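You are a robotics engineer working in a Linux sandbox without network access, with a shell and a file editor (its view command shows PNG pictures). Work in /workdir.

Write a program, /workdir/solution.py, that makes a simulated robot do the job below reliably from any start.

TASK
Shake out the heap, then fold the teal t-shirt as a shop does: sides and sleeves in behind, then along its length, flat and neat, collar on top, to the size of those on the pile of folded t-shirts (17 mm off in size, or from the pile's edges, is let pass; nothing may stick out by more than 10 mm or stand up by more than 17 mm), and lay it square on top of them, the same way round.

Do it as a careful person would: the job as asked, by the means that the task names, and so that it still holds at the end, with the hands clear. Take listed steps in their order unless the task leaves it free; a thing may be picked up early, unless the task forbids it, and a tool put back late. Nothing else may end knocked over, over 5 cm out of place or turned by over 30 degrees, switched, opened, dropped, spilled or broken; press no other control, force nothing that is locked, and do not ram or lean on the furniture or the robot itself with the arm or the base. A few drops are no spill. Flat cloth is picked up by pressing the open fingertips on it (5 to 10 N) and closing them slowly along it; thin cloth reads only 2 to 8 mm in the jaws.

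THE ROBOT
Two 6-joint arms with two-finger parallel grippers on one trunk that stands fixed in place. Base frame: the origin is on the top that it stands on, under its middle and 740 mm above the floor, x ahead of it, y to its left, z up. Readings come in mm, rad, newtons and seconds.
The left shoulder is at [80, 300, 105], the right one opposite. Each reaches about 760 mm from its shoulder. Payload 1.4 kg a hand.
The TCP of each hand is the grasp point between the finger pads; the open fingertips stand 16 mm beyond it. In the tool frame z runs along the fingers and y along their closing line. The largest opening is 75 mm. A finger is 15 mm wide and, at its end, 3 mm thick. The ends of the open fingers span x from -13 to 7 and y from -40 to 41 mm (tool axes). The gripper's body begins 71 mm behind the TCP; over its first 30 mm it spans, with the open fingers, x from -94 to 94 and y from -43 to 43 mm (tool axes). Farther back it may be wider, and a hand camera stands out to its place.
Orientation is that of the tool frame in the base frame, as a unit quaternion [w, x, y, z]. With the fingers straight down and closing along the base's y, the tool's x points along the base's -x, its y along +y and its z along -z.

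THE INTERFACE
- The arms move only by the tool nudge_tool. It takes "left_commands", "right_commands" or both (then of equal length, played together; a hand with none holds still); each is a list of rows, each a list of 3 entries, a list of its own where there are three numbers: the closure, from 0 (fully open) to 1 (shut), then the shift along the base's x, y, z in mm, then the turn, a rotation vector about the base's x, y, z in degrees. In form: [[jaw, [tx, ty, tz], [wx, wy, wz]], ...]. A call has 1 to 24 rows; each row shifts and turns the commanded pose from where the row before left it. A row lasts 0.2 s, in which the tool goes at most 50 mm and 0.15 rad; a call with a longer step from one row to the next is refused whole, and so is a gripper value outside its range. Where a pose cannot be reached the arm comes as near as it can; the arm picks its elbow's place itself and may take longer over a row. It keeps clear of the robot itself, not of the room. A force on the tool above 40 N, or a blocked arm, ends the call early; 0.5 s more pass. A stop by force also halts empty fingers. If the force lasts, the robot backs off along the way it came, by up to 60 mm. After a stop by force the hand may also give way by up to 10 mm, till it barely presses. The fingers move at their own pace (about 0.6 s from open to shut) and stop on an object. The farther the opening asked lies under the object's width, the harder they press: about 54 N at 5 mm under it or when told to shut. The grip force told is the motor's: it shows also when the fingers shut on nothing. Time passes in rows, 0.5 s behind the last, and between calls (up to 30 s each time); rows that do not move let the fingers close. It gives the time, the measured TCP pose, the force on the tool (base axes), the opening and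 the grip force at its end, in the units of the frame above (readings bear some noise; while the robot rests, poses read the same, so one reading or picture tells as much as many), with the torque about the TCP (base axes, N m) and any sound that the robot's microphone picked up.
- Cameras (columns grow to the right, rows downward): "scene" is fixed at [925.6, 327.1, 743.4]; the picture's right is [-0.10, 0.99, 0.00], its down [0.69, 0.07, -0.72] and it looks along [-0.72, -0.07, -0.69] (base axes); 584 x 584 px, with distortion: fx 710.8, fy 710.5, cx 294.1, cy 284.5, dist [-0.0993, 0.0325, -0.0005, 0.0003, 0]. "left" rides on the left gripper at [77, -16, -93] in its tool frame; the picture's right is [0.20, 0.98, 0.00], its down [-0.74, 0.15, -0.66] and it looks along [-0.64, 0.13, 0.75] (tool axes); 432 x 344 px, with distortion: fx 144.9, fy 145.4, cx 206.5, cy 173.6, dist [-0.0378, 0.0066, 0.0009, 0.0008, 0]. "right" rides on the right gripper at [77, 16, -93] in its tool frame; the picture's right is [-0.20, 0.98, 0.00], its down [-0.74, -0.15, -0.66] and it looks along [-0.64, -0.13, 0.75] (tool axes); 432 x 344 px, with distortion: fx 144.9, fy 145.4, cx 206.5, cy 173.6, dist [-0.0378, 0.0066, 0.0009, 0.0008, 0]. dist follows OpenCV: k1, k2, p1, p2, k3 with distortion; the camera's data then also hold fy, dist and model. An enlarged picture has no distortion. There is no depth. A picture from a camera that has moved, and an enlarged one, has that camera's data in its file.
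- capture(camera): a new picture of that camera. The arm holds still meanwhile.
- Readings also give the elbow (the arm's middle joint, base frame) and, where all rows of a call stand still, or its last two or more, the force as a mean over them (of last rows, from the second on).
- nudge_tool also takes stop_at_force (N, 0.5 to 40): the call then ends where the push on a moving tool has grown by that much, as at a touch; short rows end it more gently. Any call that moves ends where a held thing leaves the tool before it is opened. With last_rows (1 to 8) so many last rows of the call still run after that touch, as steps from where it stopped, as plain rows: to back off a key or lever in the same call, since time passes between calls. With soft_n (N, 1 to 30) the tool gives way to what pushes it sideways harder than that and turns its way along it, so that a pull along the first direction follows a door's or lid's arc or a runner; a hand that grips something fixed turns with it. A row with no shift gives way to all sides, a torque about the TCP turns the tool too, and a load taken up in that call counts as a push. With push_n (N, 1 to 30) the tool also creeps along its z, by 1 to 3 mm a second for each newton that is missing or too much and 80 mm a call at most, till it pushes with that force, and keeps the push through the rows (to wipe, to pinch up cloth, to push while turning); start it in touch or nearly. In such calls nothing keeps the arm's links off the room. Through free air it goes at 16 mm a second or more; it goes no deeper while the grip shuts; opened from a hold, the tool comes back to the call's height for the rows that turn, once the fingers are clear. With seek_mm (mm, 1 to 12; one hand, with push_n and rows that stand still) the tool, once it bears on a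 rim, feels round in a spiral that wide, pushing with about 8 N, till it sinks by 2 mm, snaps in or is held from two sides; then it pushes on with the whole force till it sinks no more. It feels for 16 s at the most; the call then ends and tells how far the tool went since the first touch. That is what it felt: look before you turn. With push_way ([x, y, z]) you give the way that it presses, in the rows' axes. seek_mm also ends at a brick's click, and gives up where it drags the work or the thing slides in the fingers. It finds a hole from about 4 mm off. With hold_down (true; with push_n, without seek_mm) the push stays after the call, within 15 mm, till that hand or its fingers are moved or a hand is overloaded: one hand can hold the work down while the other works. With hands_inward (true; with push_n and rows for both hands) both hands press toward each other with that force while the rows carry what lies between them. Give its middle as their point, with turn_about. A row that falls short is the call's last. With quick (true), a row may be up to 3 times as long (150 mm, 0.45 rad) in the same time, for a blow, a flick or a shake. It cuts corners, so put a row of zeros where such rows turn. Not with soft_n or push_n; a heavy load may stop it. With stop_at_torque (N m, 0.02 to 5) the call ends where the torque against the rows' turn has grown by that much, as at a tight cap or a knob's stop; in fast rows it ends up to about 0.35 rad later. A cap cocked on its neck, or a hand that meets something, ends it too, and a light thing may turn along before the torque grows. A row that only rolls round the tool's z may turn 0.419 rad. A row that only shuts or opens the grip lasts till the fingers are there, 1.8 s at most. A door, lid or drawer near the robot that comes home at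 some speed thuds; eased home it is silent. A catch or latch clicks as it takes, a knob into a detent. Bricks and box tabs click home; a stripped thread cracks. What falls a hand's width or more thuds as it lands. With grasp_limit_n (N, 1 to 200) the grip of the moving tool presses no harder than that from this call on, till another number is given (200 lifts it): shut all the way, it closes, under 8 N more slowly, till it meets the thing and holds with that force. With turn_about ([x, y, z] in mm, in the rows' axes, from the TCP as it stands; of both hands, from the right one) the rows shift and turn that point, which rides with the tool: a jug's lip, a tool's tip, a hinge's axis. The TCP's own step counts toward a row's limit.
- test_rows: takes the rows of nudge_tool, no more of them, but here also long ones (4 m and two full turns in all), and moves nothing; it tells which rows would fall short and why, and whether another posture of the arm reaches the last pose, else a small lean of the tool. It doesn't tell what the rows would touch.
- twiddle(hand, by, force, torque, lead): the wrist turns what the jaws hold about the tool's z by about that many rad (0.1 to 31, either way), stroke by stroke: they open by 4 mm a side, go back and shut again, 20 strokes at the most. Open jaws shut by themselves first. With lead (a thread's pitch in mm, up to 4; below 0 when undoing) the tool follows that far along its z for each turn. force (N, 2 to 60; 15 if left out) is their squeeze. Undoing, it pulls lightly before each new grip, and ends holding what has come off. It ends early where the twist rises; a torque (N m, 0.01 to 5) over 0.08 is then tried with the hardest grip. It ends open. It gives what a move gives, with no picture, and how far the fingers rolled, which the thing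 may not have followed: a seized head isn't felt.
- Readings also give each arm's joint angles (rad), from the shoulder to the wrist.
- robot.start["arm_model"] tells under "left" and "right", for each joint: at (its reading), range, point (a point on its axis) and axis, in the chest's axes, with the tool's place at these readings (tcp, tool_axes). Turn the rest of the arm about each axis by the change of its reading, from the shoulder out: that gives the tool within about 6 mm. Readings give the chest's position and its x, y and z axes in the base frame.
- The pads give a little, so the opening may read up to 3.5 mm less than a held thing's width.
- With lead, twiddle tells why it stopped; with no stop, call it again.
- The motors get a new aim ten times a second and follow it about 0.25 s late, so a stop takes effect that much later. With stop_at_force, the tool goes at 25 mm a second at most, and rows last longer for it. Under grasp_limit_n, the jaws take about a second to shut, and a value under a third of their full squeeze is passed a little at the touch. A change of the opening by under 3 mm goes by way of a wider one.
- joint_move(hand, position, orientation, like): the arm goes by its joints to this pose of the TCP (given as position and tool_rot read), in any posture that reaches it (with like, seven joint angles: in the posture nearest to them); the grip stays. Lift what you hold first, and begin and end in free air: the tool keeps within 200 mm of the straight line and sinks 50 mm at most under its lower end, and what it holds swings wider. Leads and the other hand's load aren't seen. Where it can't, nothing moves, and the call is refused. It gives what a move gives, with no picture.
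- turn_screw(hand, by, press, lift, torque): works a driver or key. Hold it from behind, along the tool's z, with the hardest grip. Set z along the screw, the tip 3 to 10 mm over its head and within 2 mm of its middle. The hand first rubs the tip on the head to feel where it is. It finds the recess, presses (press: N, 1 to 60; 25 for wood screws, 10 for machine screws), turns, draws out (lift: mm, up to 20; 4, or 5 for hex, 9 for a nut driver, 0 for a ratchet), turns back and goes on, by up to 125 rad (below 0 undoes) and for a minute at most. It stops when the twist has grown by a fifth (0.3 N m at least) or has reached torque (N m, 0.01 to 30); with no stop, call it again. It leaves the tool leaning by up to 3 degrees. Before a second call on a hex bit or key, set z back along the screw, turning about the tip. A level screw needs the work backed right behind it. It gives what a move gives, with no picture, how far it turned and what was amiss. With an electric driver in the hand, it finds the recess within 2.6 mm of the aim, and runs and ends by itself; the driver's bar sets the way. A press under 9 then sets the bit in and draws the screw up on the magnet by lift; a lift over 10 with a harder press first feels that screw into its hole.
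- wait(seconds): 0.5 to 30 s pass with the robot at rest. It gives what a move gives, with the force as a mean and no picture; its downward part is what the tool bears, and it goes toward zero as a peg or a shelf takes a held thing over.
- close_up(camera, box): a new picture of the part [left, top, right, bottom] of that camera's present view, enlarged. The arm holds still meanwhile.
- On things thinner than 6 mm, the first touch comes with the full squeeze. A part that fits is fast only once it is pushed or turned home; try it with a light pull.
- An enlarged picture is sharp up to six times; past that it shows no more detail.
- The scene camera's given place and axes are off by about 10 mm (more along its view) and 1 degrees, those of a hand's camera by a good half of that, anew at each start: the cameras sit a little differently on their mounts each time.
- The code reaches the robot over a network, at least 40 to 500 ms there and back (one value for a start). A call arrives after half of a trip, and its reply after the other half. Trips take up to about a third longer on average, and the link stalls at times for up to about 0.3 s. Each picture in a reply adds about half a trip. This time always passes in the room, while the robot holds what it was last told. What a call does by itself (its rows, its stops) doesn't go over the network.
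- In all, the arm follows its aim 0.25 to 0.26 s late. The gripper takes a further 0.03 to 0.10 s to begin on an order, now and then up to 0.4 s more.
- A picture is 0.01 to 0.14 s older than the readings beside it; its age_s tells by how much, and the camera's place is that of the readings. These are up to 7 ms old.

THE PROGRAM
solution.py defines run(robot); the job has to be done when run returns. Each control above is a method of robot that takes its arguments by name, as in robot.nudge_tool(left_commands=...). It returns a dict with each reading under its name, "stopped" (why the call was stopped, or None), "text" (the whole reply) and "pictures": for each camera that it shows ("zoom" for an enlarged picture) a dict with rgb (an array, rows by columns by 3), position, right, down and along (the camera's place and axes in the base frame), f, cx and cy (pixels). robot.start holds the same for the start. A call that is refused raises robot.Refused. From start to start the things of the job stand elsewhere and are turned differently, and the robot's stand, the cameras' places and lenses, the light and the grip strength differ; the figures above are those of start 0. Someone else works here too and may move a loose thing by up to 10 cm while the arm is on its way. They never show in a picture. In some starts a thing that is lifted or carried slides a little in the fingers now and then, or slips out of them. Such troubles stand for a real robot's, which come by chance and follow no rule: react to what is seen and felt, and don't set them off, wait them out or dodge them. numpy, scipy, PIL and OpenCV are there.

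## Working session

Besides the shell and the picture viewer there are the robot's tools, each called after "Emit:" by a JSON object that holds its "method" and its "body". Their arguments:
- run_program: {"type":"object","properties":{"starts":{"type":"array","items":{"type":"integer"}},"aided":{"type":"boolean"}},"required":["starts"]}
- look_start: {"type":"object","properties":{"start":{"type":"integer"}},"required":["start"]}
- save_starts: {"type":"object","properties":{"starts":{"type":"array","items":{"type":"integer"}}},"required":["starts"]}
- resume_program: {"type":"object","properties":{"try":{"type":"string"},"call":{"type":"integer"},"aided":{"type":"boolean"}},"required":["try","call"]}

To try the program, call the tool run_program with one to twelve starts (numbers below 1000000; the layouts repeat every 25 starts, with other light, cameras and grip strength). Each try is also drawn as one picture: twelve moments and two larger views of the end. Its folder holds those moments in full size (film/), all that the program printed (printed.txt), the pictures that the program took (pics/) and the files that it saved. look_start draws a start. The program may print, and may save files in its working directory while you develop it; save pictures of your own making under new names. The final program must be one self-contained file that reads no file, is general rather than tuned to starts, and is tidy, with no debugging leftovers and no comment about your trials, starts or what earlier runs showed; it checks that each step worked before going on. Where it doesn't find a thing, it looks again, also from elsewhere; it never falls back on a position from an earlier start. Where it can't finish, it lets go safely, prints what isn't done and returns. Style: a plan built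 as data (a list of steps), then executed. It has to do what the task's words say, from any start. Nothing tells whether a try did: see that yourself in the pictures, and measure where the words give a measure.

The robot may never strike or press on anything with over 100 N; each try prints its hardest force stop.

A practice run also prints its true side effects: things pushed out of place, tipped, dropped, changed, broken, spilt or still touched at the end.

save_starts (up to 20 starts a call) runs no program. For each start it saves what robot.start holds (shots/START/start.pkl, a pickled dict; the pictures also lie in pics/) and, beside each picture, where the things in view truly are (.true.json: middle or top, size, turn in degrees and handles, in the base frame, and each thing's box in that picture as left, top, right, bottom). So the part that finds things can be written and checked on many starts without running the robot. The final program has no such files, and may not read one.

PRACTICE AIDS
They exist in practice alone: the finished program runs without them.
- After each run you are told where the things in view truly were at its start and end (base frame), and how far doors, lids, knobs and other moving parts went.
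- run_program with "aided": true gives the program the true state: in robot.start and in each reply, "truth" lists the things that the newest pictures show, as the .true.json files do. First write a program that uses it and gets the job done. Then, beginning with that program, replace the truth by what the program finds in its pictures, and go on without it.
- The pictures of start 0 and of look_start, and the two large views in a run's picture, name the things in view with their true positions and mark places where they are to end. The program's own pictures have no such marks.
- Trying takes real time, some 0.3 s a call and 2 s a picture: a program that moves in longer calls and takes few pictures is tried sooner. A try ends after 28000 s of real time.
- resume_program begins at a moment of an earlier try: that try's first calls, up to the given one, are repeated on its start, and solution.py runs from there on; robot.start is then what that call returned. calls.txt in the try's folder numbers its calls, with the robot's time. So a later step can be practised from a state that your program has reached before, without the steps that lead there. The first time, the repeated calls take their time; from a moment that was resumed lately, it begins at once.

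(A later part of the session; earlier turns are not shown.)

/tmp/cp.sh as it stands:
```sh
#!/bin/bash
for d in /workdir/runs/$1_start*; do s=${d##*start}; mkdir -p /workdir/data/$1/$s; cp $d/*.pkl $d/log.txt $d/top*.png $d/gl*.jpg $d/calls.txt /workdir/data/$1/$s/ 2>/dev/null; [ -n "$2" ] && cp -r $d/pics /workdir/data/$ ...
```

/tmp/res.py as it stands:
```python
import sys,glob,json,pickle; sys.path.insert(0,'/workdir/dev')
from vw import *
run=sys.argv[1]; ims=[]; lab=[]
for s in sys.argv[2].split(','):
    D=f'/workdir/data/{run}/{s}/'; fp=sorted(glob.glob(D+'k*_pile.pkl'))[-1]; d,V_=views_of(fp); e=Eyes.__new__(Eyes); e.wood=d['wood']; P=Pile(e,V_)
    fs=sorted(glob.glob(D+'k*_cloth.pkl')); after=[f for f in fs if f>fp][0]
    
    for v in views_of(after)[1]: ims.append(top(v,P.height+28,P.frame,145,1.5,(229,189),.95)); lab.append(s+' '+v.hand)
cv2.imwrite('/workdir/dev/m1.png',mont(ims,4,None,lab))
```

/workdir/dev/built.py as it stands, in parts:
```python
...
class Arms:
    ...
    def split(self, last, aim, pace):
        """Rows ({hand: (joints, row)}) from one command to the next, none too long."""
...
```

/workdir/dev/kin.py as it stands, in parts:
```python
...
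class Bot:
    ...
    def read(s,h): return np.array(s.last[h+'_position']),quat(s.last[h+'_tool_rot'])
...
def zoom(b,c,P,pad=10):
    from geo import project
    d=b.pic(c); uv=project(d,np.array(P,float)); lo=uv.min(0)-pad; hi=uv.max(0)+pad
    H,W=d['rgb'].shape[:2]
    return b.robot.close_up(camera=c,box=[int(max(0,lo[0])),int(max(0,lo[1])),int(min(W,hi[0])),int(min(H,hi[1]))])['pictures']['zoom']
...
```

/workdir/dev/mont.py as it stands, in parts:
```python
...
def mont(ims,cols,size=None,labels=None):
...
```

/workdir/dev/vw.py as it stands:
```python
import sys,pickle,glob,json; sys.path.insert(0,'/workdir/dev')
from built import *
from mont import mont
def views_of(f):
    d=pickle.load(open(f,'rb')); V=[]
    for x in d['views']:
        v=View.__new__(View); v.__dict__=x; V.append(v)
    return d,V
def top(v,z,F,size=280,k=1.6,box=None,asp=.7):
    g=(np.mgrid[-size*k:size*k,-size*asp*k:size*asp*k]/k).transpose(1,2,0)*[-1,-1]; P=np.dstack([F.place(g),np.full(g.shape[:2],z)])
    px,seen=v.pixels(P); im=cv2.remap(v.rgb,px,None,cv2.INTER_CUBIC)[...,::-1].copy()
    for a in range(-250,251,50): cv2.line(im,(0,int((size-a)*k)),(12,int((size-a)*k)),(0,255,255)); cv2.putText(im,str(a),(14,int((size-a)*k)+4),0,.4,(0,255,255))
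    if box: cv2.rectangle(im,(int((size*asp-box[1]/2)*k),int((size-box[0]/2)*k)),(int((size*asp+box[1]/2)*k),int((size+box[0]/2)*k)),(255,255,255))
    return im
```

Emit:
{"method": "run_program", "body": {"starts": [0,2,3,4,5,10,11,13,15,16,19,22], "aided": true}}

```text
start 0: the program ran to its end; ended at 478 s after 246 calls; force stops 0; side effects: none; picture: runs/055_start0/film.png
truly, at the start (base frame, mm): teal t-shirt middle [490.0, 146.0, 32.0], its own corners (two of the hem, then the upper outer ends) [[430.0, 198.0, 1.0], [488.0, 154.0, 1.0], [455.0, 42.0, 1.0], [505.0, 239.0, 1.0]], the middle of its top edge [533.0, 71.0, 5.0], 20% lying open; folded orange t-shirt middle [248.0, -123.0, 31.0], turned 37.0 degrees; folded blue t-shirt middle [244.0, -114.0, 10.0], turned 34.0 degrees; lid middle [212.0, 622.0, 126.0], turned 45.0 degrees; pickle crock middle [212.0, 622.0, 61.0], turned 45.0 degrees; stone mortar middle [99.0, 523.0, 45.0], turned 45.0 degrees
truly, at the end (base frame, mm): teal t-shirt middle [397.0, 231.0, 15.0], its own corners (two of the hem, then the upper outer ends) [[385.0, 208.0, 31.0], [410.0, 423.0, 25.0], [350.0, 197.0, 13.0], [349.0, 134.0, 1.0]], the middle of its top edge [394.0, 74.0, 19.0], 35% lying open; folded orange t-shirt middle [248.0, -124.0, 31.0], turned 37.0 degrees; folded blue t-shirt middle [244.0, -114.0, 10.0], turned 34.0 degrees; lid middle [212.0, 622.0, 126.0], turned 45.0 degrees
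string the heap out
shake it out by two corners
lay it flat from its hem
fold the first side in behind
fold the second side in behind
fold it along its length onto the pile
not good enough: it is off in size; it is off the pile's edges; a part sticks out
string the heap out
shake it out by two corners
string the heap out
Not done: the teal shirt is not neatly folded on the pile.

start 2: the program ran to its end; ended at 445 s after 222 calls; force stops 0; side effects: none; picture: runs/055_start2/film.png
truly, at the start (base frame, mm): teal t-shirt middle [490.0, 146.0, 32.0], its own corners (two of the hem, then the upper outer ends) [[430.0, 198.0, 1.0], [488.0, 154.0, 1.0], [455.0, 42.0, 1.0], [505.0, 239.0, 1.0]], the middle of its top edge [533.0, 71.0, 5.0], 20% lying open; folded orange t-shirt middle [259.0, -157.0, 31.0], turned 23.0 degrees; folded blue t-shirt middle [250.0, -153.0, 10.0], turned 20.0 degrees; lid middle [212.0, 622.0, 126.0], turned 45.0 degrees; pickle crock middle [212.0, 622.0, 61.0], turned 45.0 degrees; stone mortar middle [99.0, 523.0, 45.0], turned 45.0 degrees
truly, at the end (base frame, mm): teal t-shirt middle [296.0, 261.0, 9.0], its own corners (two of the hem, then the upper outer ends) [[235.0, 20.0, 2.0], [169.0, 118.0, 3.0], [343.0, 386.0, 4.0], [514.0, 221.0, 4.0]], the middle of its top edge [375.0, 432.0, 2.0], 62% lying open; folded orange t-shirt middle [259.0, -157.0, 31.0], turned 23.0 degrees; folded blue t-shirt middle [250.0, -153.0, 10.0], turned 20.0 degrees
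string the heap out
shake it out by two corners
lay it flat from its hem
fold the first side in behind
fold the second side in behind
fold it along its length onto the pile
not good enough: a part sticks out
string the heap out
shake it out by two corners
Not done: the teal shirt is not neatly folded on the pile.

start 3: the program ran to its end; ended at 487 s after 256 calls; force stops 0; side effects: none; picture: runs/055_start3/film.png
truly, at the start (base frame, mm): teal t-shirt middle [490.0, 146.0, 32.0], its own corners (two of the hem, then the upper outer ends) [[430.0, 198.0, 1.0], [488.0, 154.0, 1.0], [455.0, 42.0, 1.0], [505.0, 239.0, 1.0]], the middle of its top edge [533.0, 71.0, 5.0], 20% lying open; folded orange t-shirt middle [255.0, -192.0, 31.0], turned 42.0 degrees; folded blue t-shirt middle [248.0, -185.0, 10.0], turned 39.0 degrees
truly, at the end (base frame, mm): teal t-shirt middle [370.0, 98.0, 16.0], its own corners (two of the hem, then the upper outer ends) [[380.0, -68.0, 7.0], [355.0, 237.0, 10.0], [410.0, 294.0, 22.0], [386.0, -121.0, 1.0]], the middle of its top edge [441.0, 109.0, 2.0], 31% lying open; folded orange t-shirt middle [255.0, -192.0, 31.0], turned 42.0 degrees; folded blue t-shirt middle [248.0, -185.0, 10.0], turned 39.0 degrees
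string the heap out
shake it out by two corners
shake it out by two corners
shake it out by two corners
string the heap out
shake it out by two corners
string the heap out
shake it out by two corners
shake it out by two corners
trouble: an arm fell short
Not done: the teal shirt is not neatly folded on the pile.

start 4: the program ran to its end; ended at 521 s after 242 calls; force stops 0; side effects: none; picture: runs/055_start4/film.png
truly, at the start (base frame, mm): teal t-shirt middle [490.0, 146.0, 32.0], its own corners (two of the hem, then the upper outer ends) [[430.0, 198.0, 1.0], [488.0, 154.0, 1.0], [455.0, 42.0, 1.0], [505.0, 239.0, 1.0]], the middle of its top edge [533.0, 71.0, 5.0], 20% lying open; folded orange t-shirt middle [257.0, -171.0, 31.0], turned 60.0 degrees; folded blue t-shirt middle [242.0, -173.0, 10.0], turned 58.0 degrees; stone mortar middle [99.0, 523.0, 45.0], turned 45.0 degrees
truly, at the end (base frame, mm): teal t-shirt middle [328.0, 253.0, 9.0], its own corners (two of the hem, then the upper outer ends) [[114.0, 80.0, 2.0], [404.0, 76.0, 7.0], [434.0, 413.0, 8.0], [441.0, 162.0, 3.0]], the middle of its top edge [383.0, 403.0, 2.0], 50% lying open; folded orange t-shirt middle [257.0, -171.0, 31.0], turned 60.0 degrees; folded blue t-shirt middle [242.0, -173.0, 10.0], turned 58.0 degrees
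string the heap out
shake it out by two corners
shake it out by two corners
lay it flat from its hem
fold the first side in behind
fold the second side in behind
fold it along its length onto the pile
not good enough: it is off in size; it is off the pile's edges; a part sticks out
string the heap out
shake it out by two corners
Not done: the teal shirt is not neatly folded on the pile.

start 5: the program ran to its end; ended at 556 s after 237 calls; force stops 0; side effects: none; picture: runs/055_start5/film.png
truly, at the start (base frame, mm): teal t-shirt middle [490.0, 146.0, 32.0], its own corners (two of the hem, then the upper outer ends) [[430.0, 198.0, 1.0], [488.0, 154.0, 1.0], [455.0, 42.0, 1.0], [505.0, 239.0, 1.0]], the middle of its top edge [533.0, 71.0, 5.0], 20% lying open; folded orange t-shirt middle [270.0, -171.0, 31.0], turned 56.0 degrees; folded blue t-shirt middle [253.0, -172.0, 10.0], turned 53.0 degrees; lid middle [212.0, 622.0, 126.0], turned 45.0 degrees; pickle crock middle [212.0, 622.0, 61.0], turned 45.0 degrees; stone mortar middle [99.0, 523.0, 45.0], turned 45.0 degrees
truly, at the end (base frame, mm): teal t-shirt middle [283.0, 253.0, 10.0], its own corners (two of the hem, then the upper outer ends) [[180.0, 43.0, 3.0], [322.0, 75.0, 5.0], [345.0, 398.0, 4.0], [439.0, 188.0, 3.0]], the middle of its top edge [357.0, 397.0, 15.0], 51% lying open; folded orange t-shirt middle [271.0, -177.0, 31.0], turned 54.0 degrees; folded blue t-shirt middle [254.0, -173.0, 10.0], turned 53.0 degrees
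string the heap out
shake it out by two corners
shake it out by two corners
lay it flat from its hem
fold the first side in behind
fold the second side in behind
fold it along its length onto the pile
not good enough: it is off the pile's edges; a part sticks out
string the heap out
shake it out by two corners
Not done: the teal shirt is not neatly folded on the pile.

start 10: the program ran to its end; ended at 648 s after 278 calls; force stops 0; side effects: none; picture: runs/055_start10/film.png
truly, at the start (base frame, mm): teal t-shirt middle [490.0, 146.0, 32.0], its own corners (two of the hem, then the upper outer ends) [[430.0, 198.0, 1.0], [488.0, 154.0, 1.0], [455.0, 42.0, 1.0], [505.0, 239.0, 1.0]], the middle of its top edge [533.0, 71.0, 5.0], 20% lying open; folded orange t-shirt middle [256.0, -133.0, 31.0], turned 53.0 degrees; folded blue t-shirt middle [240.0, -133.0, 10.0], turned 51.0 degrees; pickle crock middle [212.0, 622.0, 61.0], turned 45.0 degrees; stone mortar middle [99.0, 523.0, 45.0], turned 45.0 degrees
truly, at the end (base frame, mm): teal t-shirt middle [389.0, 140.0, 5.0], its own corners (two of the hem, then the upper outer ends) [[651.0, 151.0, 13.0], [512.0, -78.0, 2.0], [240.0, 65.0, 1.0], [378.0, 311.0, 5.0]], the middle of its top edge [220.0, 239.0, 2.0], 90% lying open; folded orange t-shirt middle [256.0, -133.0, 31.0], turned 53.0 degrees; folded blue t-shirt middle [240.0, -133.0, 10.0], turned 51.0 degrees
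string the heap out
shake it out by two corners
string the heap out
shake it out by two corners
string the heap out
string the heap out
shake it out by two corners
string the heap out
shake it out by two corners
lay it flat from its hem
Not done: the teal shirt is not neatly folded on the pile.

start 11: the program ran to its end; ended at 449 s after 190 calls; force stops 0; side effects: none; picture: runs/055_start11/film.png
truly, at the start (base frame, mm): teal t-shirt middle [472.0, 137.0, 32.0], its own corners (two of the hem, then the upper outer ends) [[531.0, 84.0, 1.0], [474.0, 129.0, 1.0], [507.0, 241.0, 1.0], [457.0, 44.0, 1.0]], the middle of its top edge [429.0, 212.0, 5.0], 21% lying open; folded orange t-shirt middle [262.0, -156.0, 31.0], turned 39.0 degrees; folded blue t-shirt middle [257.0, -147.0, 10.0], turned 37.0 degrees; lid middle [212.0, 622.0, 126.0], turned 45.0 degrees; pickle crock middle [212.0, 622.0, 61.0], turned 45.0 degrees; stone mortar middle [99.0, 523.0, 45.0], turned 45.0 degrees
truly, at the end (base frame, mm): teal t-shirt middle [266.0, -171.0, 60.0], its own corners (two of the hem, then the upper outer ends) [[194.0, -119.0, 57.0], [239.0, -105.0, 57.0], [199.0, -141.0, 67.0], [271.0, -126.0, 65.0]], the middle of its top edge [181.0, -96.0, 43.0], 26% lying open; folded orange t-shirt middle [262.0, -156.0, 31.0], turned 39.0 degrees; folded blue t-shirt middle [257.0, -147.0, 10.0], turned 37.0 degrees
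string the heap out
shake it out by two corners
shake it out by two corners
lay it flat from its hem
fold the first side in behind
fold the second side in behind
fold it along its length onto the pile
The teal shirt lies folded on the pile.

start 13: the program ran to its end; ended at 560 s after 249 calls; force stops 0; side effects: none; picture: runs/055_start13/film.png
truly, at the start (base frame, mm): teal t-shirt middle [472.0, 137.0, 32.0], its own corners (two of the hem, then the upper outer ends) [[531.0, 84.0, 1.0], [474.0, 129.0, 1.0], [507.0, 241.0, 1.0], [457.0, 44.0, 1.0]], the middle of its top edge [429.0, 212.0, 5.0], 21% lying open; folded orange t-shirt middle [253.0, -120.0, 31.0], turned 73.0 degrees; folded blue t-shirt middle [245.0, -119.0, 10.0], turned 71.0 degrees; lid middle [212.0, 622.0, 126.0], turned 45.0 degrees; pickle crock middle [212.0, 622.0, 61.0], turned 45.0 degrees; stone mortar middle [99.0, 523.0, 45.0], turned 45.0 degrees
truly, at the end (base frame, mm): teal t-shirt middle [331.0, 228.0, 9.0], its own corners (two of the hem, then the upper outer ends) [[157.0, 9.0, 11.0], [423.0, 40.0, 7.0], [471.0, 380.0, 2.0], [404.0, 171.0, 1.0]], the middle of its top edge [351.0, 410.0, 10.0], 49% lying open; folded orange t-shirt middle [253.0, -121.0, 31.0], turned 73.0 degrees; folded blue t-shirt middle [245.0, -119.0, 10.0], turned 71.0 degrees
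string the heap out
shake it out by two corners
shake it out by two corners
lay it flat from its hem
fold the first side in behind
fold the second side in behind
fold it along its length onto the pile
not good enough: it is off in size; it is off the pile's edges
string the heap out
shake it out by two corners
Not done: the teal shirt is not neatly folded on the pile.

start 15: the program ran to its end; ended at 568 s after 279 calls; force stops 0; side effects: none; picture: runs/055_start15/film.png
truly, at the start (base frame, mm): teal t-shirt middle [490.0, 146.0, 32.0], its own corners (two of the hem, then the upper outer ends) [[430.0, 198.0, 1.0], [488.0, 154.0, 1.0], [455.0, 42.0, 1.0], [505.0, 239.0, 1.0]], the middle of its top edge [533.0, 71.0, 5.0], 20% lying open; folded orange t-shirt middle [222.0, -110.0, 31.0], turned 21.0 degrees; folded blue t-shirt middle [212.0, -107.0, 10.0], turned 19.0 degrees; lid middle [212.0, 622.0, 126.0], turned 45.0 degrees; pickle crock middle [212.0, 622.0, 61.0], turned 45.0 degrees; stone mortar middle [99.0, 523.0, 45.0], turned 45.0 degrees
truly, at the end (base frame, mm): teal t-shirt middle [324.0, 241.0, 8.0], its own corners (two of the hem, then the upper outer ends) [[430.0, 230.0, 9.0], [366.0, 454.0, 2.0], [519.0, 282.0, 13.0], [124.0, 80.0, 1.0]], the middle of its top edge [371.0, 81.0, 9.0], 60% lying open; folded orange t-shirt middle [222.0, -110.0, 31.0], turned 21.0 degrees; folded blue t-shirt middle [212.0, -107.0, 10.0], turned 19.0 degrees
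string the heap out
shake it out by two corners
lay it flat from its hem
fold the first side in behind
fold the second side in behind
fold it along its length onto the pile
not good enough: it is off the pile's edges; a part sticks out
string the heap out
shake it out by two corners
string the heap out
shake it out by two corners
Not done: the teal shirt is not neatly folded on the pile.

start 16: the program ran to its end; ended at 529 s after 278 calls; force stops 0; side effects: none; picture: runs/055_start16/film.png
truly, at the start (base frame, mm): teal t-shirt middle [490.0, 146.0, 32.0], its own corners (two of the hem, then the upper outer ends) [[430.0, 198.0, 1.0], [488.0, 154.0, 1.0], [455.0, 42.0, 1.0], [505.0, 239.0, 1.0]], the middle of its top edge [533.0, 71.0, 5.0], 20% lying open; folded orange t-shirt middle [219.0, -107.0, 31.0], turned 38.0 degrees; folded blue t-shirt middle [215.0, -98.0, 10.0], turned 36.0 degrees; lid middle [212.0, 622.0, 126.0], turned 45.0 degrees; pickle crock middle [212.0, 622.0, 61.0], turned 45.0 degrees; stone mortar middle [99.0, 523.0, 45.0], turned 45.0 degrees
truly, at the end (base frame, mm): teal t-shirt middle [299.0, 213.0, 10.0], its own corners (two of the hem, then the upper outer ends) [[482.0, 299.0, 2.0], [324.0, 419.0, 3.0], [294.0, 177.0, 11.0], [350.0, 25.0, 2.0]], the middle of its top edge [129.0, 93.0, 2.0], 58% lying open; folded orange t-shirt middle [221.0, -111.0, 31.0], turned 39.0 degrees; folded blue t-shirt middle [215.0, -99.0, 10.0], turned 36.0 degrees
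string the heap out
shake it out by two corners
lay it flat from its hem
fold the first side in behind
fold the second side in behind
fold it along its length onto the pile
not good enough: it is off in size; it is off the pile's edges
string the heap out
shake it out by two corners
string the heap out
shake it out by two corners
Not done: the teal shirt is not neatly folded on the pile.

start 19: the program ran to its end; ended at 569 s after 270 calls; force stops 0; side effects: none; picture: runs/055_start19/film.png
truly, at the start (base frame, mm): teal t-shirt middle [490.0, 146.0, 32.0], its own corners (two of the hem, then the upper outer ends) [[430.0, 198.0, 1.0], [488.0, 154.0, 1.0], [455.0, 42.0, 1.0], [505.0, 239.0, 1.0]], the middle of its top edge [533.0, 71.0, 5.0], 20% lying open; folded orange t-shirt middle [258.0, -188.0, 31.0], turned 56.0 degrees; folded blue t-shirt middle [242.0, -189.0, 10.0], turned 53.0 degrees; lid middle [212.0, 622.0, 126.0], turned 45.0 degrees; pickle crock middle [212.0, 622.0, 61.0], turned 45.0 degrees; stone mortar middle [99.0, 523.0, 45.0], turned 45.0 degrees
truly, at the end (base frame, mm): teal t-shirt middle [334.0, 216.0, 10.0], its own corners (two of the hem, then the upper outer ends) [[311.0, 145.0, 2.0], [141.0, 75.0, 2.0], [432.0, 45.0, 9.0], [366.0, 398.0, 6.0]], the middle of its top edge [488.0, 283.0, 2.0], 65% lying open; folded orange t-shirt middle [196.0, -188.0, 31.0], turned 26.0 degrees; folded blue t-shirt middle [228.0, -189.0, 10.0], turned 39.0 degrees
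string the heap out
shake it out by two corners
lay it flat from its hem
fold the first side in behind
fold the second side in behind
fold it along its length onto the pile
not good enough: a part sticks out
string the heap out
shake it out by two corners
string the heap out
shake it out by two corners
Not done: the teal shirt is not neatly folded on the pile.

start 22: the program ran to its end; ended at 461 s after 221 calls; force stops 0; side effects: none; picture: runs/055_start22/film.png
truly, at the start (base frame, mm): teal t-shirt middle [490.0, 146.0, 32.0], its own corners (two of the hem, then the upper outer ends) [[430.0, 198.0, 1.0], [488.0, 154.0, 1.0], [455.0, 42.0, 1.0], [505.0, 239.0, 1.0]], the middle of its top edge [533.0, 71.0, 5.0], 20% lying open; folded orange t-shirt middle [245.0, -135.0, 31.0], turned 32.0 degrees; folded blue t-shirt middle [239.0, -127.0, 10.0], turned 29.0 degrees; lid middle [212.0, 622.0, 126.0], turned 45.0 degrees; pickle crock middle [212.0, 622.0, 61.0], turned 45.0 degrees; stone mortar middle [99.0, 523.0, 45.0], turned 45.0 degrees
truly, at the end (base frame, mm): teal t-shirt middle [309.0, 278.0, 11.0], its own corners (two of the hem, then the upper outer ends) [[137.0, 73.0, 4.0], [405.0, 94.0, 2.0], [423.0, 372.0, 8.0], [329.0, 238.0, 1.0]], the middle of its top edge [334.0, 452.0, 2.0], 47% lying open; folded orange t-shirt middle [245.0, -135.0, 31.0], turned 32.0 degrees; folded blue t-shirt middle [239.0, -127.0, 10.0], turned 29.0 degrees
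string the heap out
shake it out by two corners
lay it flat from its hem
fold the first side in behind
fold the second side in behind
fold it along its length onto the pile
not good enough: it is off in size; it is off the pile's edges; a part sticks out
string the heap out
shake it out by two corners
Not done: the teal shirt is not neatly folded on the pile.
```

```bash
/tmp/cp.sh 055; cd /workdir/dev; for s in 0 2 4 5 11 13 15 16 19 22; do echo $s $(grep -ho "'half.*" /workdir/data/055/$s/log.txt | head -1 | sed "s/'first.*'pull/pull/") $(grep -h RESULT /workdir/data/055/$s/log.txt); done; python /tmp/res.py 055 0,2,4,5,11,13,15,16,19,22; python /tmp/b2.py 055 2>/dev/null
```

```text
/dev/vda        252G  7.9G   74G  10% /
0 'half': 51, pull': 0} RESULT back,right,front,left 6,14,0,2 size 6,15 bulges 12,6,7 hump 8.0 pile 217 176 31.5
2 'half': 45, pull': 0} RESULT back,right,front,left 8,-12,1,8 size 10,-4 bulges 4,11,9 hump 6.0 pile 209 172 31.5
4 'half': 45, pull': 7} RESULT back,right,front,left 6,2,1,20 size 7,22 bulges 16,18,7 hump 8.0 pile 215 175 31.5
5 'half': 51, pull': 0} RESULT back,right,front,left 0,-1,-3,13 size -3,12 bulges 6,15,3 hump 8.0 pile 217 176 31.5
11 'half': 51, pull': 7} RESULT back,right,front,left -1,-13,4,5 size 4,-8 bulges 4,10,2 hump 12.0 pile 217 175 31.5
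13 'half': 45, pull': 7} RESULT back,right,front,left 1,-14,0,-5 size 0,-19 bulges 7,6,5 hump 6.0 pile 213 175 31.5
15 'half': 51, pull': 0} RESULT back,right,front,left 6,19,-5,-6 size 1,13 bulges 17,4,5 hump 8.0 pile 218 176 31.5
16 'half': 45, pull': 0} RESULT back,right,front,left 3,-16,-3,-2 size 0,-19 bulges 4,8,2 hump 10.0 pile 218 175 31.5
19 'half': 51, pull': 7} RESULT back,right,front,left -7,6,-3,-5 size -10,1 bulges 23,6,4 hump 12.0 pile 217 177 31.5
22 'half': 45, pull': 7} RESULT back,right,front,left 10,-4,4,12 size 14,8 bulges 11,7,15 hump 8.0 pile 218 176 31.5
055  0 strip ( 424,  30,  2) ( 434, -15,  3) (  96,  39, 22) (  84, -49,  1) 32.0 ['51']
       final (  42,  54, 50) (  50, -54, 48) (  68,   3, 66) (  72, -33, 54) 83.0 6,14,0,2 neck (  15, -19, 43)
055  2 strip ( 426,  21,  2) ( 430, -30,  4) (  84,  33,  5) ( 108, -48,  3) 30.0 ['45']
       final (  34,  67, 46) (  16, -57, 51) (  93,  40, 55) (  74,  -6, 46) 82.0 8,-12,1,8 neck (  13,   8, 44)
055  4 strip ( 442,  27,  2) ( 444, -16,  3) (  91,  15,  9) ( 119, -61,  1) 31.0 ['45']
       final (  48,  69, 52) (  55, -57, 50) (  58,  22, 63) (  42,  -2, 43) 85.0 6,2,1,20 neck (  12,  19, 43)
055  5 strip ( 438,  18,  2) ( 439, -43,  2) ( 120,  39, 16) ( 106, -47,  1) 28.0 ['51']
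       final (  27,  78, 47) (  34, -66, 48) (  87,  40, 74) (  53, -24, 52) 81.0 0,-1,-3,13 neck (   8,   1, 43)
055 11 strip ( 435,  16,  2) ( 431, -21,  2) (  81,  37, 23) (  97, -52,  1) 35.0 ['51']
       final (  40,  30, 57) (  58, -14, 57) (  61,  40, 67) (  94, -26, 65) 87.0 -1,-13,4,5 neck (  14,  25, 43)
055 13 strip ( 438,  -4,  2) ( 434, -37,  2) (  91,  35,  5) (  89, -81,  1) 25.0 ['45']
       final (  29,  32, 54) (  53, -34, 63) (  84,  51, 60) (  81, -42, 56) 81.0 1,-14,0,-5 neck (   9,   1, 43)
055 15 strip ( 433,  25,  2) ( 442, -52,  2) ( 125,  41, 17) ( 114, -17,  2) 26.0 ['51']
       final (  14,  45, 46) (  42, -99, 55) ( 110,  29, 71) (  91,  -4, 60) 84.0 6,19,-5,-6 neck (  15,  -2, 43)
055 16 strip ( 438,  27,  2) ( 419, -19, 10) ( 103,  37, 16) ( 128, -57,  1) 29.0 ['45']
       final (  38,  59, 46) (  53, -22, 51) (  96,  48, 68) (  92, -51, 54) 88.0 3,-16,-3,-2 neck (  14,  11, 43)
055 19 strip ( 428,  28,  2) ( 427, -13,  1) (  99,  41, 11) ( 114, -47,  1) 32.0 ['51']
       final (  85,  35, 55) (  57, -49, 54) (  97, -17, 72) (  95, -75, 63) 84.0 -7,6,-3,-5 neck (  50, -11, 43)
055 22 strip ( 434,   2,  2) ( 438, -34,  2) ( 106,  39, 13) (  94, -63,  1) 28.0 ['45']
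       final (  49,  62, 58) (  16, -50, 44) (  81,  51, 65) (  66, -17, 50) 83.0 10,-4,4,12 neck (   9,  18, 43)
```

View /workdir/dev/m1.png

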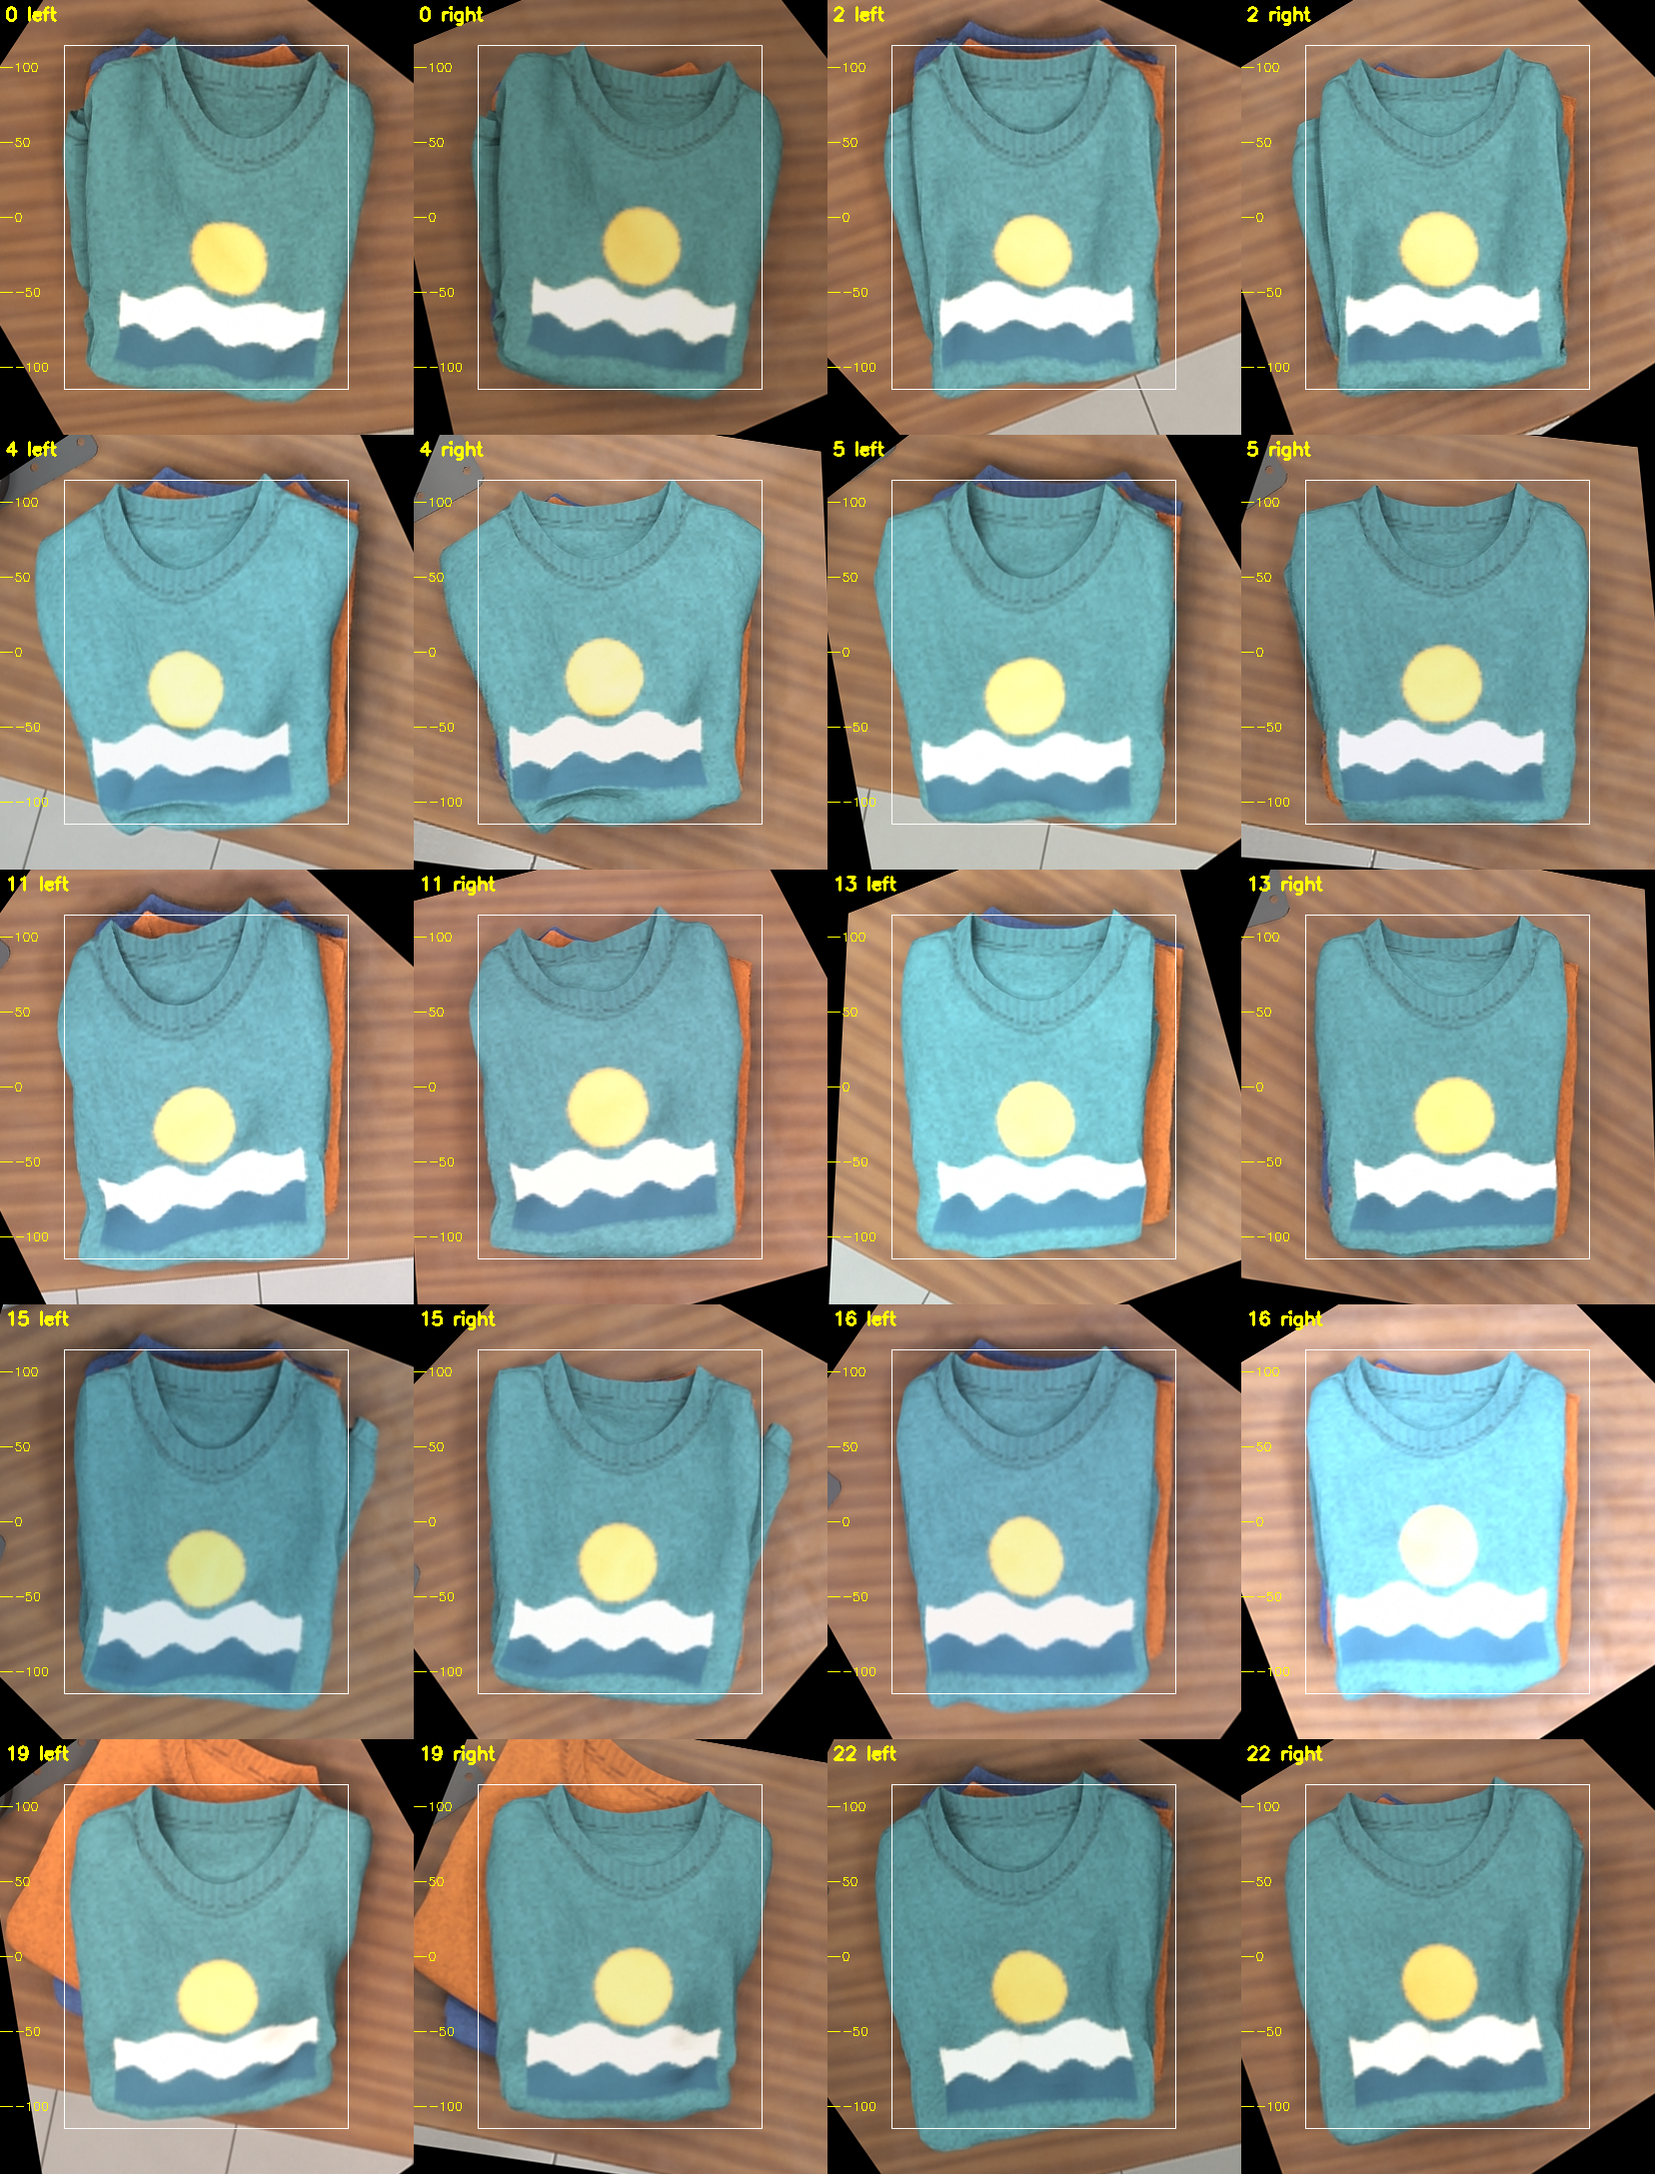

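```bash
cd /workdir/dev; awk '/^OP fold it/{f=1} f{print} /^FAULTS/{if(f)exit}' /workdir/data/055/19/log.txt | cut -c1-230; grep -h 'pile' /workdir/data/055/19/log.txt | head -2; python - <<'E'
import pickle,glob,cv2,numpy as np,sys
sys.path.insert(0,'/workdir/dev'); from mont import mont
fs=sorted(glob.glob('/workdir/data/055/19/gl*.jpg'))[:6]; print(fs)
ps=sorted(glob.glob('/workdir/runs/055_start19/pics/*zoom.png')); 
cv2.imwrite('/workdir/dev/m1.png',mont([cv2.imread(f) for f in fs],3,None,[f[-9:] for f in fs]))
E
```

```text
OP fold it along its length onto the pile min 23
  overlook.travel t=301.8 r10 | l 245,59,413 e -6,0,4 F 1,1,-1 op 0.1 | r 361,-224,407 e 4,-1,-2 F 0,0,-2 op 0.1 gap 229  
  stance 112 ['l yaw 50 tilt -34 lean 0', 'r yaw 46 tilt 22 lean -0']
  pinch.travel t=312.4 r17 | l 425,106,193 e -11,20,61 F -3,0,-2 op 75.2 | r 350,-49,166 e 20,-29,33 F 1,0,2 op 74.4 gap 39  
  pinch.travel t=314.0 r3 | l 434,88,131 e -2,2,0 F -4,1,-2 op 75.2 | r 329,-21,133 e -1,0,0 F 0,0,1 op 74.4 gap 43  
  fold_onto_pile.pinch t=316.4 r4 | l 421,71,31 e 2,2,-4 F -4,1,0 op 75.2 | r 342,-5,33 e -5,-2,-2 F 0,0,1 op 74.4 gap 33  
  pinch.press t=318.7 r12 | l 422,71,3 e 3,1,-2 F 1,0,11 op 75.1 | r 343,-7,-1 e -4,-4,-5 F -1,-2,8 op 74.4 gap 33  
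  pinch.shut t=321.9 r54 | l 399,45,5 e 9,10,-4 F -2,3,7 op 7.3 | r 362,17,15 e -15,-17,12 F 0,-9,36 op 6.8 gap 32  
  pinch.shut t=322.9 r22 | l 399,45,6 e 8,9,-4 F -2,3,7 op 7.3 | r 362,17,16 e -16,-17,12 F 0,-7,36 op 6.8 gap 33  
  carry.carry t=328.8 r89 | l 415,67,235 e -5,-3,-42 F 0,-2,-2 op 7.5 | r 349,-4,238 e 4,1,-39 F 0,0,-4 op 6.6 gap 72  
  carry.carry t=330.0 r11 | l 412,67,276 e -9,-3,0 F 0,0,-2 op 7.5 | r 347,-3,274 e 2,2,-2 F 1,1,-2 op 6.6 gap 63  
     [[[363,-8,98],[419,26,97],[344,32,150],[419,49,160]],[345,49,88],[[379,-49,111],[465,48,105],[384,118,102],[283,3,107]]] 0.11 306.0
  carry.carry t=334.7 r45 | l 175,-70,272 e 2,0,-2 F -1,1,-2 op 6.9 | r 120,-154,274 e 1,-2,1 F 1,1,-3 op 6.5 gap 59  
     gl013 [[[120,-148,90],[161,-106,87],[107,-118,142],[171,-89,151]],[109,-103,85]] 0.1 306.0
  carry.carry t=341.3 r79 | l 323,-166,93 e -29,17,24 F -5,3,-1 op 6.9 | r 269,-258,91 e -26,15,22 F -2,2,-2 op 6.5 gap 73  
  carry.carry t=343.2 r30 | l 354,-187,66 e 2,-3,-3 F -1,0,0 op 7.2 | r 295,-274,67 e 0,-1,-2 F -1,1,-1 op 6.5 gap 81  
    ['l yaw 61 tilt -38 lean 4', 'r yaw 76 tilt 49 lean 19']
     gl014 [[[153,-179,56],[217,-117,55],[205,-167,73],[256,-141,63]],[179,-128,43]] 0.23 100.0
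  release.grip t=344.8 r22 | l 357,-188,65 e 5,-4,-5 F -2,2,0 op 36.9 | r 294,-274,68 e -1,0,-2 F -2,1,0 op 37.5 gap 82  
  fold_onto_pile.release t=347.1 r36 | l 391,-209,152 e 1,-1,-6 F 3,-2,1 op 36.9 | r 332,-298,158 e -1,-1,0 F -1,0,0 op 37.5 gap 96  
  overlook.travel t=353.1 r10 | l 281,15,395 e 29,-45,-14 F 1,0,3 op 0.0 | r 350,-221,364 e 5,-1,-6 F -1,-1,-1 op 0.0 gap 166  
  overlook.travel t=354.7 r2 | l 249,59,410 e -2,0,1 F 0,0,2 op 0.0 | r 353,-220,412 e -4,1,3 F -1,0,-1 op 0.0 gap 222  
SEEN k015 area 34604 mid 258,-186 print 302,-209 ('[[[153,-179,55],[216,-117,54],[205,-167,72],[256,-140,63]],[179,-127,43]]', 0.25, 84.0)
RESULT back,right,front,left -7,6,-3,-5 size -10,1 bulges 23,6,4 hump 12.0 pile 217 177 31.5
     [[[153,-179,55],[216,-117,54],[205,-167,72],[256,-140,63]],[179,-127,43],[[301,-306,60],[383,-180,35],[242,-54,38],[135,-198,71]]] 0.25 84.0
FAULTS ['a part sticks out']
Tue Dec 22 21:56:28 2026 pile 264,-187,0 148 216 173 31.5
OP fold it along its length onto the pile min 23
['/workdir/data/055/19/gl004.jpg', '/workdir/data/055/19/gl006.jpg', '/workdir/data/055/19/gl008.jpg', '/workdir/data/055/19/gl010.jpg', '/workdir/data/055/19/gl013.jpg', '/workdir/data/055/19/gl014.jpg']
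```

View /workdir/dev/m1.png

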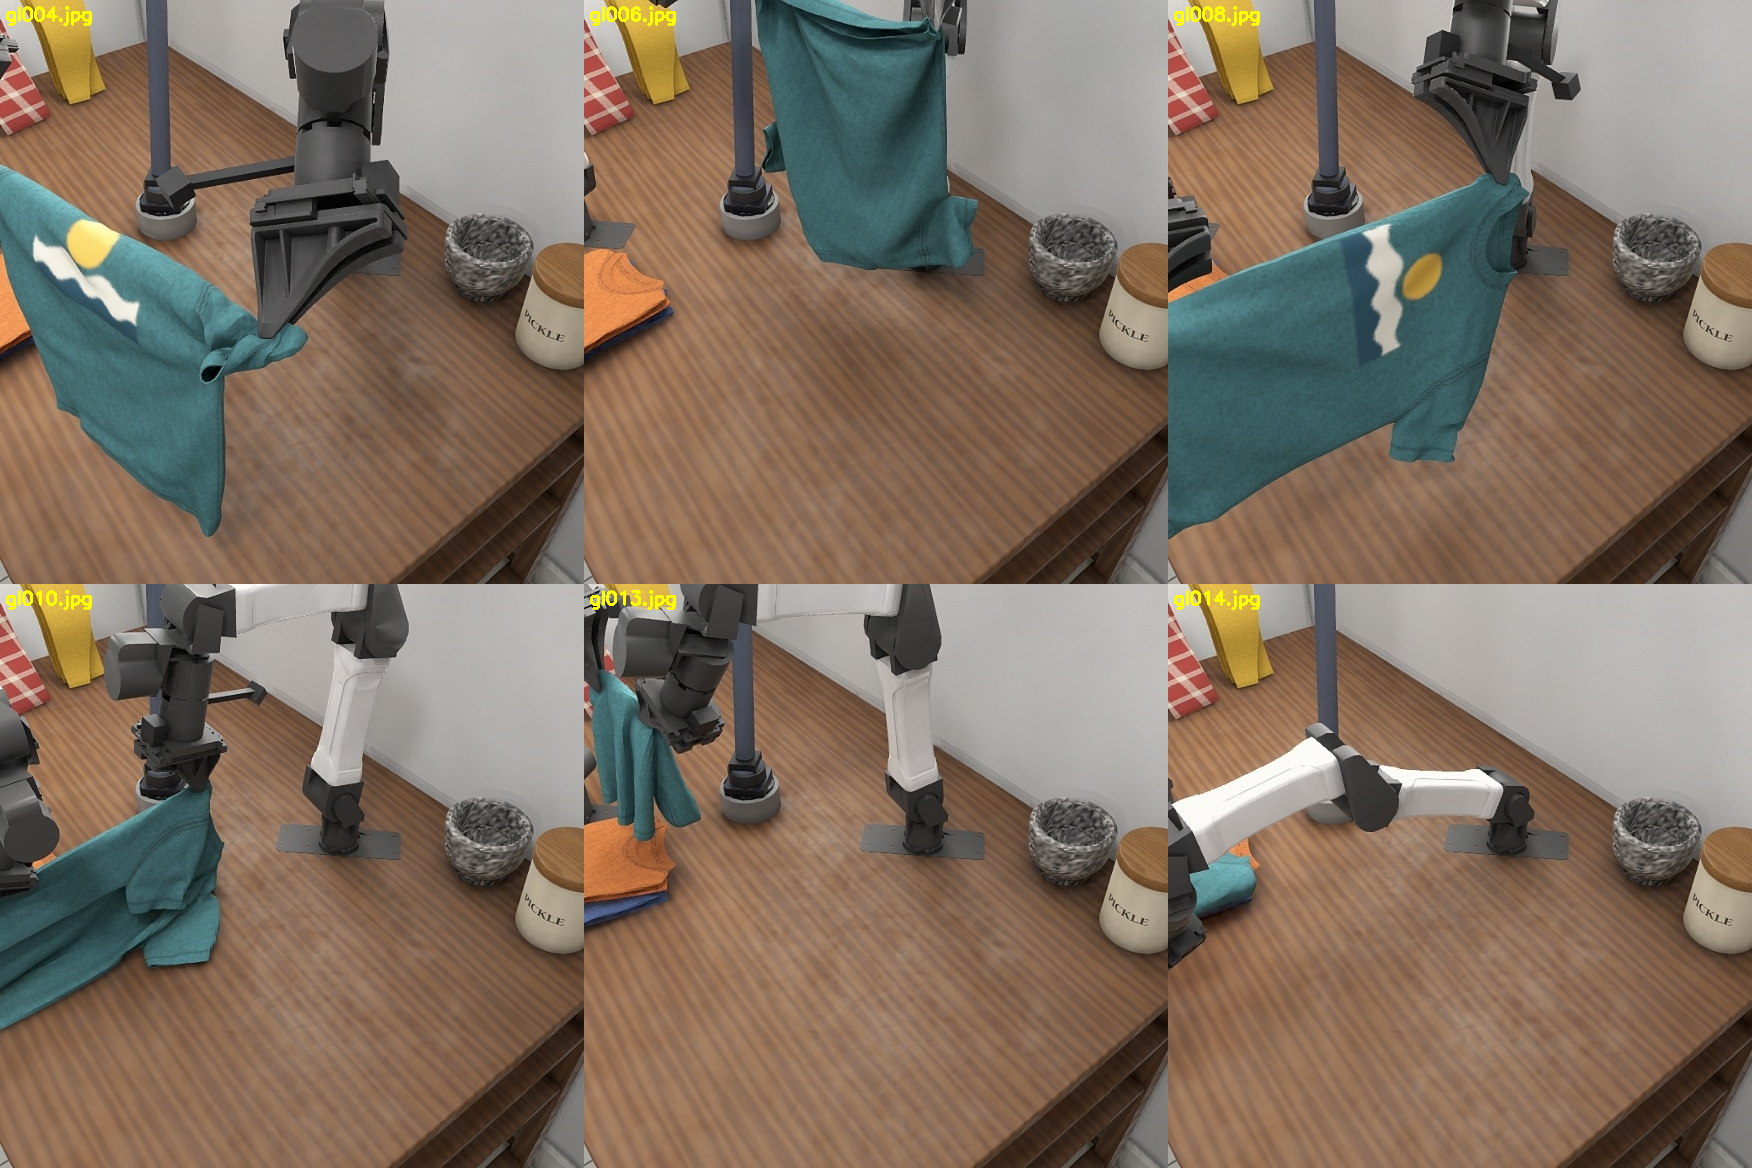

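```bash
cd /workdir/dev; python - <<'E'
import pickle,glob,cv2,numpy as np,sys
sys.path.insert(0,'/workdir/dev'); from mont import mont
d='/workdir/runs/055_start19/'
fs=sorted(glob.glob(d+'gl*.jpg'))[1:7]
ims=[cv2.resize(cv2.imread(f)[200:380,0:180],None,fx=1.7,fy=1.7) for f in fs]; lab=[f[-9:] for f in fs]
import re
calls=open(d+'calls.txt').read().split('\n'); print('\n'.join(c[:110] for c in calls if re.search(r' (29\d|3[0-6]\d)\.\d',c)))
cv2.imwrite('/workdir/dev/m1.png',mont(ims,6,None,lab))
E
ls /workdir/runs/055_start19/film; grep -c . /workdir/runs/055_start19/printed.txt
```

```text
134 292.0 s nudge_tool
135 295.9 s nudge_tool
136 296.2 s capture
137 296.6 s capture
138 297.1 s close_up
139 297.4 s close_up
140 298.0 s capture
141 301.8 s nudge_tool
142 302.1 s capture
143 302.5 s capture
144 303.1 s close_up
145 303.5 s close_up
146 312.4 s nudge_tool
147 314.0 s nudge_tool
148 314.2 s capture
149 314.6 s capture
150 316.4 s nudge_tool
151 318.7 s nudge_tool
152 321.9 s nudge_tool
153 322.9 s nudge_tool
154 328.8 s nudge_tool
155 330.0 s nudge_tool
156 330.3 s close_up
157 334.7 s nudge_tool
158 335.0 s capture
159 341.3 s nudge_tool
160 343.2 s nudge_tool
161 343.5 s capture
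162 344.8 s nudge_tool
163 347.1 s nudge_tool
164 353.1 s nudge_tool
165 354.7 s nudge_tool
166 354.9 s capture
167 355.4 s capture
168 355.9 s close_up
169 356.3 s close_up
170 356.9 s capture
171 359.7 s close_up
172 360.1 s capture
173 366.8 s nudge_tool
174 368.3 s nudge_tool
175 368.6 s capture
00_0s.png
01_26s.png
02_76s.png
03_110s.png
04_133s.png
05_177s.png
06_234s.png
07_278s.png
08_335s.png
09_401s.png
10_532s.png
11_569s.png
12
```

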